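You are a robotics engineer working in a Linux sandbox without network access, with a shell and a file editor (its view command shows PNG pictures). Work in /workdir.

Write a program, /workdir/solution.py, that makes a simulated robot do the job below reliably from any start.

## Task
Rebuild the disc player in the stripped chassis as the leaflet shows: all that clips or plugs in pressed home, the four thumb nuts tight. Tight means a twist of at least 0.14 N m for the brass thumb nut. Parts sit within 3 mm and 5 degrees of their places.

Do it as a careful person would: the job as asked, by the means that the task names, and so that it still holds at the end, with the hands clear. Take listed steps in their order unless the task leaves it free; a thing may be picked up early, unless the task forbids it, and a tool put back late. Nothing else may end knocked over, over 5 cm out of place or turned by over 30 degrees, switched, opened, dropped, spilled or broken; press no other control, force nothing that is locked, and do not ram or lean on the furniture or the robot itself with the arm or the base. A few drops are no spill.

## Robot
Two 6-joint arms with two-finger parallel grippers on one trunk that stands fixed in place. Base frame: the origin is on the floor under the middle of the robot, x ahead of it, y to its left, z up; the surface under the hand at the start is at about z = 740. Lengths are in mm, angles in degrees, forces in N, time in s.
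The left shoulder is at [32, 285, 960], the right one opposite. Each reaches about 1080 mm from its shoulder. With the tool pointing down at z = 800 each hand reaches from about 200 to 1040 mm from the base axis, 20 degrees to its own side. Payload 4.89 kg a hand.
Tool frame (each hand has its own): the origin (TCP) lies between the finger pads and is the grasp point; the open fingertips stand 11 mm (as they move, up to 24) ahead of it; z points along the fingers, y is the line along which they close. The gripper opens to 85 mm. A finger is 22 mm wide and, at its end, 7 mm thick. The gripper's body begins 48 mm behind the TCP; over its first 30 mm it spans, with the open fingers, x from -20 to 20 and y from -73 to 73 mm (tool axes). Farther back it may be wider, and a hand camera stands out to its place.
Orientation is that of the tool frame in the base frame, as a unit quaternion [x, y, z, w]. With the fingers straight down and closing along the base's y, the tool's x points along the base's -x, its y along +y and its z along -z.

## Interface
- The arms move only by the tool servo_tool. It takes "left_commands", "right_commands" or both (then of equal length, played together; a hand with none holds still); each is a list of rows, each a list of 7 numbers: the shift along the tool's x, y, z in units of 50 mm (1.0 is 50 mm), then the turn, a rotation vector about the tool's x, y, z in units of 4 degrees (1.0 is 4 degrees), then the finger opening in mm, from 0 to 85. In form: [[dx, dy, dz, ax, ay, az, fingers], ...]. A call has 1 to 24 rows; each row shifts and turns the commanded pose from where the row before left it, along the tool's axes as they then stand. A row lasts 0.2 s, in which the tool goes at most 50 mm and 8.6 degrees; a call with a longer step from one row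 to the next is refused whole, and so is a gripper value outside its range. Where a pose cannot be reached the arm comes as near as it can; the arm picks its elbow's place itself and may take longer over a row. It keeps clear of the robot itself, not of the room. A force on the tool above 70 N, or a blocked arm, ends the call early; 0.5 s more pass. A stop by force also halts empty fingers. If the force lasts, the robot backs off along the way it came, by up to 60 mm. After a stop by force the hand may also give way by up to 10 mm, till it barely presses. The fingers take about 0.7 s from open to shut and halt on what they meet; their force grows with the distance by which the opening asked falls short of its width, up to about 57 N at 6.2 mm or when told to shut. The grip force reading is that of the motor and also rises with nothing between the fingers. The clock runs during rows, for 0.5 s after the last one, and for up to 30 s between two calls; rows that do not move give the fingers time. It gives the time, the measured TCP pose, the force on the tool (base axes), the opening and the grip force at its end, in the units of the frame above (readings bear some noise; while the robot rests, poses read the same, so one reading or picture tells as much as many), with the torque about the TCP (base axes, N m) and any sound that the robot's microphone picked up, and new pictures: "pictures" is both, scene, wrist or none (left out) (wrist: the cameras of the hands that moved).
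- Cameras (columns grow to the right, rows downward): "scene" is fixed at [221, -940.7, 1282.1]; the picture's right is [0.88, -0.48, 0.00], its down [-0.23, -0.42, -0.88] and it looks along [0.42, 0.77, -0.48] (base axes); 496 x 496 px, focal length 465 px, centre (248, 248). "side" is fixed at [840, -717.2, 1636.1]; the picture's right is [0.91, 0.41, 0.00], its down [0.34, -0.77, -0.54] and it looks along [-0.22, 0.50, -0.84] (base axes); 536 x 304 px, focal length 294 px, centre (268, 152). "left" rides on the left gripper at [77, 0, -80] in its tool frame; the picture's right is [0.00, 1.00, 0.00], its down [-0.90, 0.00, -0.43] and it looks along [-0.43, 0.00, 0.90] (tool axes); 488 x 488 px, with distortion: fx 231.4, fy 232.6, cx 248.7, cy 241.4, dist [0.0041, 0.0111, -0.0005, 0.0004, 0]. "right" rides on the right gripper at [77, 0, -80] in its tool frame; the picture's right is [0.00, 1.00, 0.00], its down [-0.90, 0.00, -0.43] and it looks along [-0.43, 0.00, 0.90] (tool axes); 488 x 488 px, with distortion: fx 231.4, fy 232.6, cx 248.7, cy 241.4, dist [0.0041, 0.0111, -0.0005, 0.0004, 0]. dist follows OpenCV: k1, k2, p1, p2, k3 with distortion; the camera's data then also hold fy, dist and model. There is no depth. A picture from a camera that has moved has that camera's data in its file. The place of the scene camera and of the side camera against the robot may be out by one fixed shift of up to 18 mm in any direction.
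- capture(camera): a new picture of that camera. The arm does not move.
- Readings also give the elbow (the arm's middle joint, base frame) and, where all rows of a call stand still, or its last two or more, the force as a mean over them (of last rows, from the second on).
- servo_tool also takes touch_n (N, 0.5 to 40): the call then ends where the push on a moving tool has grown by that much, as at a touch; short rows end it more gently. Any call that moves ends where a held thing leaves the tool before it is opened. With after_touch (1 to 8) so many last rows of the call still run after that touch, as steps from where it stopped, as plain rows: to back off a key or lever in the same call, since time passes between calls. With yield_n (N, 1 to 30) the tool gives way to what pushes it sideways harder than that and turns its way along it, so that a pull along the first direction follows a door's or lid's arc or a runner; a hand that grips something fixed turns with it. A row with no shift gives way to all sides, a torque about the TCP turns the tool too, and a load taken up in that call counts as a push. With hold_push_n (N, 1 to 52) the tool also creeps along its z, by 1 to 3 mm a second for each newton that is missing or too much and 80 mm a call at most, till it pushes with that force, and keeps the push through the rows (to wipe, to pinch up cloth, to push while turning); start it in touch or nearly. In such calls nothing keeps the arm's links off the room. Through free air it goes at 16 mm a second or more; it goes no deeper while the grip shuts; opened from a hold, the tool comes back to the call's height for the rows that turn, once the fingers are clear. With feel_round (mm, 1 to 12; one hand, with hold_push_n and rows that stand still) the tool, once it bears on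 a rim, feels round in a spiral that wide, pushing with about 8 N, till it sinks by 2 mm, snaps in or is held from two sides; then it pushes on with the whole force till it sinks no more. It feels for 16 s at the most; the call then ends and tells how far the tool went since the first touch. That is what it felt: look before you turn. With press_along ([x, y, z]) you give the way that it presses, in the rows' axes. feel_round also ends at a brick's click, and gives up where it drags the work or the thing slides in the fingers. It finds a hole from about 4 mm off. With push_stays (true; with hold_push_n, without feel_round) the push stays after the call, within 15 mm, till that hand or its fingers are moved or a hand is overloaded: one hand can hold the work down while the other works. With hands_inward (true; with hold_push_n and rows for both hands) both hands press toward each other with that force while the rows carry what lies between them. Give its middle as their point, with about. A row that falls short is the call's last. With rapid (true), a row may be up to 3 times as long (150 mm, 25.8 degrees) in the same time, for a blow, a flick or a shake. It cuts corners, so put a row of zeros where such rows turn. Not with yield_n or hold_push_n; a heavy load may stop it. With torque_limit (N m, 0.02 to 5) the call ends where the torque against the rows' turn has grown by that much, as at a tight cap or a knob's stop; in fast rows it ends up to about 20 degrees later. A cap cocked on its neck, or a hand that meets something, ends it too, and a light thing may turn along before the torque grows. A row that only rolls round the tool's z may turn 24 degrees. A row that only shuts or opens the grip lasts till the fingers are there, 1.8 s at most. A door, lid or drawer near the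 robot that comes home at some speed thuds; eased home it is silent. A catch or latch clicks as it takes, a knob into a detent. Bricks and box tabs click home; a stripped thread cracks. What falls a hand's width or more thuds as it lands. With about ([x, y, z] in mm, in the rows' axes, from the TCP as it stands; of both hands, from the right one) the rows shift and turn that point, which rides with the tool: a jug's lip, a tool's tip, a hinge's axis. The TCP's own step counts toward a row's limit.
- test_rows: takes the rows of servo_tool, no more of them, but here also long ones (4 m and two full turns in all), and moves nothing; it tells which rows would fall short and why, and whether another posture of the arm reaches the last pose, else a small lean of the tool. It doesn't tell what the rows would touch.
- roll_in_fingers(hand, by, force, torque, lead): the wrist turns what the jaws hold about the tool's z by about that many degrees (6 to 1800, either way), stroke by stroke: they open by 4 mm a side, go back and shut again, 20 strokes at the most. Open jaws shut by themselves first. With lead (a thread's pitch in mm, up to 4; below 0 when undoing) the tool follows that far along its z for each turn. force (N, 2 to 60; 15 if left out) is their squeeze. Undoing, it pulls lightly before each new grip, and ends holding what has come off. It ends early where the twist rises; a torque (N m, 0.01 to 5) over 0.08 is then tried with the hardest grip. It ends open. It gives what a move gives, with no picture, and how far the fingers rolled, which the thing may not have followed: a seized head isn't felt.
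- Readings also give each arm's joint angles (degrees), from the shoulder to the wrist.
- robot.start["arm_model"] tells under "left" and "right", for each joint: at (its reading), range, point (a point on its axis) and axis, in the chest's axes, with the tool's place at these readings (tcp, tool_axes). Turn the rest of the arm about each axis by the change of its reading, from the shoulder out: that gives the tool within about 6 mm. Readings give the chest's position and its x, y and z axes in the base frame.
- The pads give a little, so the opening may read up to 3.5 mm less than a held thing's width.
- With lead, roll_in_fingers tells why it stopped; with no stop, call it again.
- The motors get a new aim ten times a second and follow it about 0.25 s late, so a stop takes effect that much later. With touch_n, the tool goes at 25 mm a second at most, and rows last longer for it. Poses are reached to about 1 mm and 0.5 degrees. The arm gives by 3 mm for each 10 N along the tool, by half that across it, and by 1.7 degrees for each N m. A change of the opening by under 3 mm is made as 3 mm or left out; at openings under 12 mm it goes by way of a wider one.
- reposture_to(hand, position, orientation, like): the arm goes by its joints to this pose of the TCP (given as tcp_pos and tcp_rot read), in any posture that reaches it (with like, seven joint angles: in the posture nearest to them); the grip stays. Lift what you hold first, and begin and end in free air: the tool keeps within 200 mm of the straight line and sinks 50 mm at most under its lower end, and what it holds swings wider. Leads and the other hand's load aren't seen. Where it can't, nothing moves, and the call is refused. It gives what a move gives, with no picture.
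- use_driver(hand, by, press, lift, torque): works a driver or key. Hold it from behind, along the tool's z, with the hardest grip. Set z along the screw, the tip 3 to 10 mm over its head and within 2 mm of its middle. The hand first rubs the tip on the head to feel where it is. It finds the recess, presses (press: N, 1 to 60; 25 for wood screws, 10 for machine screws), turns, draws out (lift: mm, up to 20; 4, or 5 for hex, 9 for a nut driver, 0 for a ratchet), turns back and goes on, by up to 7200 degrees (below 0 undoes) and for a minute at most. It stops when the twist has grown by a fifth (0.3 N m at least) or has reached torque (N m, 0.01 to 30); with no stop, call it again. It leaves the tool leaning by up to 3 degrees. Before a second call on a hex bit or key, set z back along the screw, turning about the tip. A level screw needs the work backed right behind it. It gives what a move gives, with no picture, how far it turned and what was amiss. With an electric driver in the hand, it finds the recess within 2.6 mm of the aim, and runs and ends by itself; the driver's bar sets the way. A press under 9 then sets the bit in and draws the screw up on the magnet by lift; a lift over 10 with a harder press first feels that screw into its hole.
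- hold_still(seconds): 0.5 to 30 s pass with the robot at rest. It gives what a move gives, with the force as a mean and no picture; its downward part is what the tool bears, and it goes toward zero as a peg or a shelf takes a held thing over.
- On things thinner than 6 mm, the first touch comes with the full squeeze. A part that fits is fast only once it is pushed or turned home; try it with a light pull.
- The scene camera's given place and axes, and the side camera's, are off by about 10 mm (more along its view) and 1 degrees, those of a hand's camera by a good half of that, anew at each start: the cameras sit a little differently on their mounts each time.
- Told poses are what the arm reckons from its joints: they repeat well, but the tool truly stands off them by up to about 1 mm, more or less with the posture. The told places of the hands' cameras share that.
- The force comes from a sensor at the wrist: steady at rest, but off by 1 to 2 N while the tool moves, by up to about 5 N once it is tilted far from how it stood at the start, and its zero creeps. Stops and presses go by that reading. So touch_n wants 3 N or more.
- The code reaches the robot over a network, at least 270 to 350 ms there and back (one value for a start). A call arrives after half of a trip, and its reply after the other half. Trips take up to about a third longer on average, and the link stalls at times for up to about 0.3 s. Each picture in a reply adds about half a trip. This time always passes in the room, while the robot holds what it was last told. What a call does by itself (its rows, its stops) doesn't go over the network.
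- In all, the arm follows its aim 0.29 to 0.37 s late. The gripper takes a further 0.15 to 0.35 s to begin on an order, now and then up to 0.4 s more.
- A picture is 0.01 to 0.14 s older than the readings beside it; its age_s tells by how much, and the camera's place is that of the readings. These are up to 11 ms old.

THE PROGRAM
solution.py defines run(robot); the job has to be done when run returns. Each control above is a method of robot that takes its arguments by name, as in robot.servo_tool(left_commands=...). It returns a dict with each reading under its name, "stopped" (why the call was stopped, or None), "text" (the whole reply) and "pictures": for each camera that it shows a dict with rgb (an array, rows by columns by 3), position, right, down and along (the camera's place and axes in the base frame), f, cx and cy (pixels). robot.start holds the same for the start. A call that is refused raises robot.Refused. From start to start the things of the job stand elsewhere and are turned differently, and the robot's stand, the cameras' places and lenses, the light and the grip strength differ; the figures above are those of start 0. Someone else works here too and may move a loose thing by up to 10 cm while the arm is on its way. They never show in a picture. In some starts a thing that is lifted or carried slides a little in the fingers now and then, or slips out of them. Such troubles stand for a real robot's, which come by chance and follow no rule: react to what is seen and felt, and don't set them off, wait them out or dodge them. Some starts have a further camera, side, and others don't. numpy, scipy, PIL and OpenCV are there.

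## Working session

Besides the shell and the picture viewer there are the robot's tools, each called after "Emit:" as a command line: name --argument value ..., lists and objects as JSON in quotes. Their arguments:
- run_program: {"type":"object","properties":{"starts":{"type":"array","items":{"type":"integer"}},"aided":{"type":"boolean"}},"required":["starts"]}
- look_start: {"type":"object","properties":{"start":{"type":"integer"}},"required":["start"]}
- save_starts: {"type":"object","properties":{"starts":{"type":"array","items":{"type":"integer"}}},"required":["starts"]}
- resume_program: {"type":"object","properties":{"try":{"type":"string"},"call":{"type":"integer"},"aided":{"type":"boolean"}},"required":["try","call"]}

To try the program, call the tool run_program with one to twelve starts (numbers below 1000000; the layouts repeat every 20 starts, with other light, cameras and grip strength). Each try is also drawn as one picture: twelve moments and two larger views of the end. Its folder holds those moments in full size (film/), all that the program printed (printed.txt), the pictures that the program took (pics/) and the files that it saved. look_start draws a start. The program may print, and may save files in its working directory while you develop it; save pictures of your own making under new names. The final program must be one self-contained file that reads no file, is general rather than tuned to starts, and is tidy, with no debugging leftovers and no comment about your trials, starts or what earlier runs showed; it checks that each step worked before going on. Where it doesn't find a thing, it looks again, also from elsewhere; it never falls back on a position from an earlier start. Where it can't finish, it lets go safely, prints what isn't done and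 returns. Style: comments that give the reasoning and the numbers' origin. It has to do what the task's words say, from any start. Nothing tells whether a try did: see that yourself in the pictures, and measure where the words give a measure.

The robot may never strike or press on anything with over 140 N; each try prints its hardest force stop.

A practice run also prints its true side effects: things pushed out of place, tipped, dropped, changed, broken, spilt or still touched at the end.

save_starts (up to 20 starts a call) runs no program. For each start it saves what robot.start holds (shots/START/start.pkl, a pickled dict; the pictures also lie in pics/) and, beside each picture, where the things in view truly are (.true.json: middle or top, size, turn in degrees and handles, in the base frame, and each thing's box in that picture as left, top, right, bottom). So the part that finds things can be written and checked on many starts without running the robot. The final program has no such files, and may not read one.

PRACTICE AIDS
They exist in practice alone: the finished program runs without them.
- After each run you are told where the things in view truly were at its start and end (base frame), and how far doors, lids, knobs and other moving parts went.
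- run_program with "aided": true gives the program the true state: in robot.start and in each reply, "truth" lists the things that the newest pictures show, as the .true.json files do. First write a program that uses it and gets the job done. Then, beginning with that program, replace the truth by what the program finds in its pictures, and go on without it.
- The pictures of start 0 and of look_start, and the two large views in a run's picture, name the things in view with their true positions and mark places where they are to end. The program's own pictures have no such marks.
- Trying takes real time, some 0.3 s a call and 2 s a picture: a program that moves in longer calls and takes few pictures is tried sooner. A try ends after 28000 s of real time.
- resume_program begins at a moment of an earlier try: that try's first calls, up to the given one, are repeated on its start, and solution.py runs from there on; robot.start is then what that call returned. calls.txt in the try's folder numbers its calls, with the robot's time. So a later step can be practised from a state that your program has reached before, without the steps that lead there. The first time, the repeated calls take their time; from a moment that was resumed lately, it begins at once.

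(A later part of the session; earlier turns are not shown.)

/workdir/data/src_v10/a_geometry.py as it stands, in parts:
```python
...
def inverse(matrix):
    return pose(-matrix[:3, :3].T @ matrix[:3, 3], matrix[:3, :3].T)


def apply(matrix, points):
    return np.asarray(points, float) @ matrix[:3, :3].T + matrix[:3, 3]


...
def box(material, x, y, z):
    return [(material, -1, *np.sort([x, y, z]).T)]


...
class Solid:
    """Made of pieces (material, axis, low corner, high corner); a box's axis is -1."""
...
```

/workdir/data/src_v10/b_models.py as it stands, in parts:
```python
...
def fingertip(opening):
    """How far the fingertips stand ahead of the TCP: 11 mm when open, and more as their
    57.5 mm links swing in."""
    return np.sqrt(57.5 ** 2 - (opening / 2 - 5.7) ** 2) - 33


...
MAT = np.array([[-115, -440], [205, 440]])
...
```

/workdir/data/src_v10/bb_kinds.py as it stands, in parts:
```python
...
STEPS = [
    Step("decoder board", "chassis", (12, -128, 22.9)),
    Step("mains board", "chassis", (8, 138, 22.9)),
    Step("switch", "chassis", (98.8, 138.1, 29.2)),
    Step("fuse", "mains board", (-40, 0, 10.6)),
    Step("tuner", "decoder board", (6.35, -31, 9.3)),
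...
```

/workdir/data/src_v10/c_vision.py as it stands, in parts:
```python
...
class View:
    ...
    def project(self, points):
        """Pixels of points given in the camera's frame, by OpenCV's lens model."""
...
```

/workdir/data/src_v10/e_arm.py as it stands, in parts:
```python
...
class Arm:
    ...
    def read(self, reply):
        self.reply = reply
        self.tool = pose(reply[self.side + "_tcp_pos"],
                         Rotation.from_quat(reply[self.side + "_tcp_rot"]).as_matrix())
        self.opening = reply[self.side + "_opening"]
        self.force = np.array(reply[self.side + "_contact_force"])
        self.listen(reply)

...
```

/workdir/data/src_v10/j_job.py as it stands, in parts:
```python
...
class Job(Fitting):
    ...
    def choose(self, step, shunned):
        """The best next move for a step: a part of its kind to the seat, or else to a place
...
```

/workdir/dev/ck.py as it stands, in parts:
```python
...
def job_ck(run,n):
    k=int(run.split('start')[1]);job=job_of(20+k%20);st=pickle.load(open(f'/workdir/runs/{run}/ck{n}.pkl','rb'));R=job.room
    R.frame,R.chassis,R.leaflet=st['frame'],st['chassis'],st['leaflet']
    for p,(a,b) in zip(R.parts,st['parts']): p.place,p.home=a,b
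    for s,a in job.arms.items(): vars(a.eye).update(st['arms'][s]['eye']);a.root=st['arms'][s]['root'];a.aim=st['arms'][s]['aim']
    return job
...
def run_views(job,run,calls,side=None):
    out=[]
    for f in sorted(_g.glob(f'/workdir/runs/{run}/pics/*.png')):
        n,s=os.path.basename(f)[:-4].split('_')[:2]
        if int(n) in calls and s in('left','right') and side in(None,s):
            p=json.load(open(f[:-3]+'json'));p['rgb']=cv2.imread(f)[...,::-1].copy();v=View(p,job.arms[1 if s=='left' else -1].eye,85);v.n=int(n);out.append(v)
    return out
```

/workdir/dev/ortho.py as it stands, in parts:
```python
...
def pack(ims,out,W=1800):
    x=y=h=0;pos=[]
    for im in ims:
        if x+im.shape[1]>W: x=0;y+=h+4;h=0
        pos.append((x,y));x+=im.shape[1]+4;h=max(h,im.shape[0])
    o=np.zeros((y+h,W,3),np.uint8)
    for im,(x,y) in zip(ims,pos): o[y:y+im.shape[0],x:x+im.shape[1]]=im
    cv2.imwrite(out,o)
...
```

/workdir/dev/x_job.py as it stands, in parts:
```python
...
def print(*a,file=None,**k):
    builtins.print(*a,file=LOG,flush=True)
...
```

```bash
cd /workdir && cat src/b_models.py; ls runs/046_start147/pics | sed -n 1,200p | tr '\n' ' ' | cut -c1-1500
```

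```text
# ---------------------------------------------------------------------------------------------
# The hand, the workplace and the parts. Sizes that the task does not give were measured in
# the hand cameras' pictures, to about 0.3 mm.
# ---------------------------------------------------------------------------------------------

def fingertip(opening):
    """How far the fingertips stand ahead of the TCP: 11 mm when open, and more as their
    57.5 mm links swing in."""
    return np.sqrt(57.5 ** 2 - (opening / 2 - 5.7) ** 2) - 33


def pads(opening):
    """The finger pads, true enough to measure by: rubber on a pale core, with round corners."""
    face, tip, pieces = opening / 2, fingertip(opening), []
    for material, span in (("rubber", (face, face + 1.3)), ("core", (face + 1.3, face + 6.5))):
        pieces += (box(material, (-11, 11), span, (tip - 37.5, tip - 4.5))
                   + box(material, (-6.5, 6.5), span, (tip - 37.5, tip))
                   + mirrored(rod(material, (6.5, tip - 4.5), 9, span, axis=1), axis=0))
    return Solid(mirrored(pieces))


@functools.cache
def hand(opening):
    """The room that the hand takes up, in the tool frame; opening in whole millimetres."""
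    face, tip = opening / 2, fingertip(opening)
    finger = (box("", (-11, 11), (face, face + 7), (tip - 38, tip))
              + box("", (-8, 8), (face + 7, face + 13), (tip - 40, tip - 4))
              + box("", (-15, 15), (face, face + 31), (tip - 60, tip - 39))
              + box("", (-20, 20), (0, face + 31), (-70, -47))
              + box("", (-20, 20), (0, 60 + opening / 6), (-105, min(tip - 75, -55))))
    return Solid(mirrored(finger) + rod("", (0, 0), 78, (-200, -84))
                 + box("", (-58, -30), (-20, 20), (-127, -76))  # connector
                 + box("", (30, 70), (-7, 7), (-127, -97))  # the camera's stalk
                 + box("", (63, 100), (-15, 15), (-118, -76)))  # the camera


# The player's frame: origin on the mat under the middle of the chassis, x toward the rear
# wall, y toward the mains board. Each part's own frame lies as the part does in the player.
BENCH, MAT_THICKNESS, FLOOR = 740, 8, 15
DECKS = FLOOR, 24.5, 34  # where a dropped part may lie in the chassis: floor, boards, drive
MAT = np.array([[-115, -440], [205, 440]])
STUDS = [(64, 64), (64, -48), (-48, 64), (-48, -48)]
POSTS = [*itertools.product((-46, 50), (-91, -165)), *itertools.product((-50, 52), (111, 165))]


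def peg(centre, diameter, base, shoulder, top):
    """A post with a snap peg on it."""
    return (rod("white", centre, diameter, (base, shoulder))
            + rod("white", centre, 3.5, (shoulder, top)))


CHASSIS = Solid(
    box("steel", (-100, 100), across(361), (11.5, FLOOR))
    + mirrored(box("steel", (-100, 100), (178.1, 180.5), (FLOOR, 59))
               + box("steel", (-100, -96.7), (169, 178.1), (FLOOR, 45.3))  # the panel's ribs
               + box("steel", (-85.6, -82), (169, 178.1), (FLOOR, 45.3)))
    + box("steel", (97.6, 100), (-180.5, 122.5), (FLOOR, 59))  # the rear wall and its notch
    + box("steel", (97.6, 100), (122.5, 153.7), (FLOOR, 28.8))
    + box("steel", (97.6, 100), (153.7, 180.5), (FLOOR, 59))
    + sum((peg(centre, 8, FLOOR, 22.5, 29) for centre in POSTS), [])
    + sum((rod("metal", centre, 5, (FLOOR, 44)) for centre in STUDS), [])
    + sum((box("black", x, y, (FLOOR, 35.4)) for x in ((-74.5, -71.25), (-68.75, -65.5))
           for y in ((-73, -62), (-170, -159))), []))  # the display's guides

# The workplace is furnished round the chassis: mat, bench, wall, shelf, the foam holders that
# the parts come in, and the leaflet on its stand, which is an A3 sheet that leans back.
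GROUND = Solid(box("mat", *MAT.T, (-MAT_THICKNESS, 0))
               + box("wood", (-385, 420), (-900, 550), (-60, -MAT_THICKNESS)))
FURNITURE = Solid(box("", (415, 600), (-900, 900), (-60, 900))
                  + box("", (-1100, -96), (622, 900), (-60, 900)))
SHEET = Solid(box("paper", (0, 0.3), across(420), (0, 297)))
LEAFLET = Solid(box("paper", (-1, 12), across(422), (-6, 300))
                + box("paper", (12, 150), across(422), (-6, 200)))
LEAFLET_PLACE = shift(220, 0, -3) @ turn(Y, 30)
HOLDERS = Solid(
    box("pink", (67, 104), (-316, -308), (0, 8))  # for the tuner
    + sum((box("pink", x, y, (0, 20)) for x in ((144, 152), (154, 162))  # the display
           for y in ((-420, -410), (-334, -324))), [])
    + sum((box("pink", x, y, (0, 12)) for x in ((143.7, 151.7), (162.3, 170.3))  # the panel
           for y in ((-100, -80), (160, 180))), [])
    + sum((box("pink", x, y, (0, top))  # and the fuse
           for x, top in (((172, 176.5), 13), ((176.5, 183.5), 8), ((183.5, 188), 13))
           for y in ((275.5, 280.5), (299.5, 304.5))), []))


def eyelets(xs, y):
    return mirrored(sum((disc("pad", (x, y), 8.8, 1.6) + disc("hole", (x, y), 4.5, 1.6)
                         for x in xs), []))


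DECODER = Solid(
    box("green", across(130), across(88), (0, 1.6)) + eyelets((-58, 38), 37)
    + rod("navy", (0, 0), 20, (1.6, 27.6)) + disc("metal", (0, 0), 15.3, 27.6)  # capacitor
    + box("black", (-50, -26), (-11, 15), (1.6, 4.6))  # chip
    + peg((-38, 24), 7, 1.6, 4.4, 11.3) + peg((-38, -20), 7, 1.6, 4.4, 11.3)
    + box("black", (-12, 24.7), (-34.9, -27.1), (1.6, 9.3))  # the tuner's socket
    + box("black", (50.3, 63.3), (-28, 36), (1.6, 15.7)))  # jacks
MAINS = Solid(
    box("brown", across(130), across(68), (0, 1.6)) + eyelets((-58, 44), 27)
    + box("yellow", (-9.8, 17.6), across(25.6), (1.6, 27))  # transformer
    + box("black", (-1, 9), across(26.2), (1.6, 27.3))
    + rod("black", (47, 0), 19.5, (1.6, 21.6)) + disc("metal", (47, 0), 15, 21.6)  # capacitor
    + mirrored(box("metal", (-44.7, -35.3), (10.4, 17.2), (1.6, 13.7))))  # fuse clips
SWITCH = Solid(
    mirrored(box("black", (1.7, 5.25), across(37.8), (0, 27.8)), axis=0)  # flanges
    + box("black", across(10.5), across(30), (0, 27.8))
    + box("black", (-19.6, -5.25), across(23.6), (0, 23.6))
    + box("red", (5.25, 7.4), across(15.8), (8, 21)))  # rocker
FUSE = Solid(rod("white", (0, 0), 5.6, (-10, 10), axis=1)
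             + mirrored(rod("metal", (0, 0), 5.9, (10, 16), axis=1)))
TUNER = Solid(
    box("metal", across(42), across(11.6), (0, 26.6))
    + sum((box("metal", x, across(2), (-6.6, 0)) for x in ((-15, 3), (8.5, 15.5))), [])  # tongues
    + rod("brass", (0, 18), 7.7, (21, 30), axis=0))  # aerial socket
COOLER = Solid(
    box("metal", across(28), across(54), (0, 2.8)) + mirrored(disc("hole", (0, 22), 4.5, 2.8))
    + sum((box("metal", across(28), np.add(across(1.5), 4.75 * k), (2.8, 21))  # fins
           for k in range(-3, 4)), []))
DAMPER = Solid(rod("blue", (0, 0), 15.6, (0.2, 11.8)) + rod("hole", (0, 0), 4.8, (0.18, 11.82)))
DRIVE = Solid(
    box("black", across(136), across(136), (0, 7))
    + mirrored(mirrored(disc("hole", (56, 56), 6, 7)), axis=0)
    + rod("black", (0, 0), 23.7, (7, 17)) + rod("black", (0, 0), 28.3, (17, 21))  # motor, turntable
    + rod("brass", (0, 0), 12, (21, 23)) + rod("white", (-34, 30), 27, (7, 8.2))  # hub, gear
    + box("metal", (26, 52), across(26), (7, 14))  # laser
    + box("metal", (-68, -64), across(75.4), (7, 14.7))  # bar
    + mirrored(rod("black", (0, 62), 9.8, (7, 23.5)) + rod("black", (0, 62), 3.5, (23.5, 31))))
NUT = Solid(rod("brass", (0, 0), 19.2, (3.5, 12.7))  # wheel
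            + rod("brass", (0, 0), 11.5, (0, 3.5))  # boss
            + rod("hole", (0, 0), 5, (-0.02, 12.72)))
BRIDGE = Solid(
    box("black", across(23.6), across(138), (0, 4)) + mirrored(disc("hole", (0, 62), 4.6, 4))
    + mirrored(box("black", (9.6, 11.8), across(107.5), (4, 8)), axis=0)  # ribs
    + rod("black", (0, 0), 31.8, (4, 14))  # boss
    + disc("white", (0, 0), 21.7, 14) + disc("black", (0, 0), 5.8, 14))
DISPLAY = Solid(box("blue", across(1.6), across(100), (0, 36))
                + box("glass", (-8.6, -0.8), across(71.6), (12, 32.3)))
BUTTONS = [(y, 24.3) for y in (93, 106, 119, 146)]
PANEL = Solid(
    box("black", across(10), across(355), (0, 46))
    + box("slot", (-5.02, -4.5), (-53.6, 69.6), (24.4, 35.6))  # for the disc
    + box("slot", (-5.02, -4.5), (-157, -75), (15.3, 37))  # for the display
    + sum((rod("button", centre, 10.5, (-5.02, -4.5), axis=0) for centre in BUTTONS), []))
HOLDER_OF = {TUNER: shift(85.5, -312, 8), DISPLAY: shift(153, -372, 0), PANEL: shift(157, 40, 0)}
000_left.json 000_left.png 000_right.json 000_right.png 000_scene.json 000_scene.png 000_side.json 000_side.png 002_left.json 002_left.png 003_left.json 003_left.png 005_left.json 005_left.png 006_left.json 006_left.png 008_left.json 008_left.png 009_left.json 009_left.png 011_left.json 011_left.png 012_left.json 012_left.png 013_left.json 013_left.png 015_left.json 015_left.png 016_left.json 016_left.png 017_left.json 017_left.png 019_left.json 019_left.png 020_left.json 020_left.png 023_right.json 023_right.png 024_right.json 024_right.png 026_right.json 026_right.png 027_right.json 027_right.png 029_right.json 029_right.png 030_right.json 030_right.png 032_right.json 032_right.png 033_right.json 033_right.png 034_right.json 034_right.png 036_right.json 036_right.png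 037_right.json 037_right.png 038_right.json 038_right.png 040_right.json 040_right.png 041_right.json 041_right.png 042_right.json 042_right.png 044_right.json 044_right.png 052_right.json 052_right.png 066_right.json 066_right.png 069_left.json 069_left.png 070_left.json 070_left.png 079_left.json 079_left.png 092_left.json 092_left.png 094_left.json 094_left.png 096_left.json 096_left.png 105_left.json 105_left.png 118_left.json 118_left.png 119_left.json 119_left.png 120_left.json 120_left.png 125_left.json 125_left.png 126_left.json 126_left.png 127_left.json 127_left.png 129_left.json 129_left.png 130_left.json 130_left.png 131_left.json 131_left.png 132_left.json 132_left.png 134_left.json 134_left.png 13
```

```bash
cd /workdir && cat dev/fits.py dev/ck.py; sed -n 118,131p runs/046_start147/log.txt | cut -c1-160
```

```text
# python dev/fits.py RUN_DIR n n n ... : overlays of logged fits
exec(open('/workdir/dev/rec.py').read())
d='/workdir/runs/'+sys.argv[1];ims=[];size=int(os.environ.get('S',440))
for n in sys.argv[2:]:
    name,p0,p,fr,things,vs=pickle.load(open(f'{d}/fit{n}.pkl','rb'))
    for s in vs:
        v=View.__new__(View);vars(v).update(s);e=Eye(None);vars(e).update(s['eye']);v.eye=e;v.rgb=cv2.imdecode(s['rgb'],1);v.smooth=v.rgb.astype(np.uint16)*256
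        ims.append(label(overlay(v,[(globals()[name],p,[(globals()[a],b) for a,b in things if a])],crop=int(os.environ.get('C',20)),size=size),f'{n} {name}'))
pack(ims)
import sys;A=sys.argv[1:];sys.argv=sys.argv[:1]
exec(open('/workdir/dev/t_plan.py').read())
def job_ck(run,n):
    k=int(run.split('start')[1]);job=job_of(20+k%20);st=pickle.load(open(f'/workdir/runs/{run}/ck{n}.pkl','rb'));R=job.room
    R.frame,R.chassis,R.leaflet=st['frame'],st['chassis'],st['leaflet']
    for p,(a,b) in zip(R.parts,st['parts']): p.place,p.home=a,b
    for s,a in job.arms.items(): vars(a.eye).update(st['arms'][s]['eye']);a.root=st['arms'][s]['root'];a.aim=st['arms'][s]['aim']
    return job
import json
def run_views(job,run,calls,side=None):
    out=[]
    for f in sorted(_g.glob(f'/workdir/runs/{run}/pics/*.png')):
        n,s=os.path.basename(f)[:-4].split('_')[:2]
        if int(n) in calls and s in('left','right') and side in(None,s):
            p=json.load(open(f[:-3]+'json'));p['rgb']=cv2.imread(f)[...,::-1].copy();v=View(p,job.arms[1 if s=='left' else -1].eye,85);v.n=int(n);out.append(v)
    return out
CHECKPOINT 93 step 3 fuse real 602 cpu 77
PLAN fuse 1.9 left open 44 grip 2-0.7 -> mat from [221.7,252.6,-7.5] z[0.3,-0.1,0.9]
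  94 t276 l 11r j85  @ [255.8,302.6,62.9] F [-0.5,0.2,-0.4] M [-0.01,-0.1,0.02] o 84.8 0.0 
    fit#37 FUSE 2 v d [0.45,-0.29,-0.3] [2.2,-1.1,-1.2] w 0.34
    fit#38 FUSE 2 v d [0.12,-0.03,-0.31] [1.1,-0.6,0.3] w 0.35
    fit#39 FUSE 2 v d [0.65,-0.2,-0.17] [3.8,-1.9,-0.3] w 0.30
    fit#40 FUSE 2 v d [0.13,0.03,-0.21] [2.3,-1.1,1.1] w 0.31
    fit#41 FUSE 2 v d [0.35,-0.45,-0.48] [0.5,-0.2,0.5] w 0.25
    fit#42 FUSE 2 v d [0.07,-0.11,-0.27] [0.0,-0.0,-0.0] w 0.25
    fit#43 FUSE 1 v d [0.01,0.01,-0.01] [0.0,-0.0,-0.0] w 0.40
   seen True [222.3,252.2,-8.1] z[0.3,-0.2,0.9] truth-belief [-0.6,0.0,1.1]
  96 t280 l 3r j44  @ [229.9,248.5,46.0] F [0.2,1.0,0.1] M [-0.11,0.01,-0.01] o 44.8 0.1 
  97 t283 l 7r j44 {'touch_n': 6} @ [230.1,248.2,19.4] F [-0.5,0.3,1.8] M [-0.04,-0.03,0.01] o 44.8 0.6 r7 TOUCH
fuse: the fingers met something
```

```bash
cd /workdir && cat > /tmp/t10.py <<'E'
exec(open('/workdir/dev/ck.py').read())
job=job_ck('046_start147',93);R=job.room
V=run_views(job,'046_start147',(94,96));M=Solid(box("mat", *MAT.T, (-8, 0)))
ims=[]
for v in V:
    P=apply(R.frame,[(205,y,0) for y in range(180,320,3)])
    px=v.project(P) if hasattr(v,'project') else None
    im=np.ascontiguousarray(v.rgb[...,::-1]);im=cv2.resize(im,None,fx=1.8,fy=1.8,interpolation=cv2.INTER_CUBIC)
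    px=px[0] if isinstance(px,tuple) else px
    for p in px[:,:2]: cv2.circle(im,tuple(((p+.5)*1.8).astype(int).tolist()),1,(255,0,255),-1)
    ims.append(im[::-1,::-1].copy())
pack(ims)
plan=job.choose(STEPS[3],());T=inverse(R.frame)@plan.tool;print(T,plan.opening,fingertip(44))
print(apply(T,[(x,s*y,fingertip(44)) for x in(-11,11) for y in (22,29) for s in (1,-1)]))
E
python3 /tmp/t10.py
```

```text
[[ -0.9    0.44  -0.03 229.53]
 [  0.44   0.9   -0.05 250.38]
 [ -0.    -0.06  -1.    16.73]
 [  0.     0.     0.     1.  ]] 44 22.14127310826256
[[248.46 264.08  -6.71]
 [229.2  224.61  -4.03]
 [251.53 270.36  -7.14]
 [226.13 218.33  -3.6 ]
 [228.69 273.73  -6.71]
 [209.43 234.26  -4.03]
 [231.76 280.01  -7.14]
 [206.36 227.98  -3.6 ]]
```

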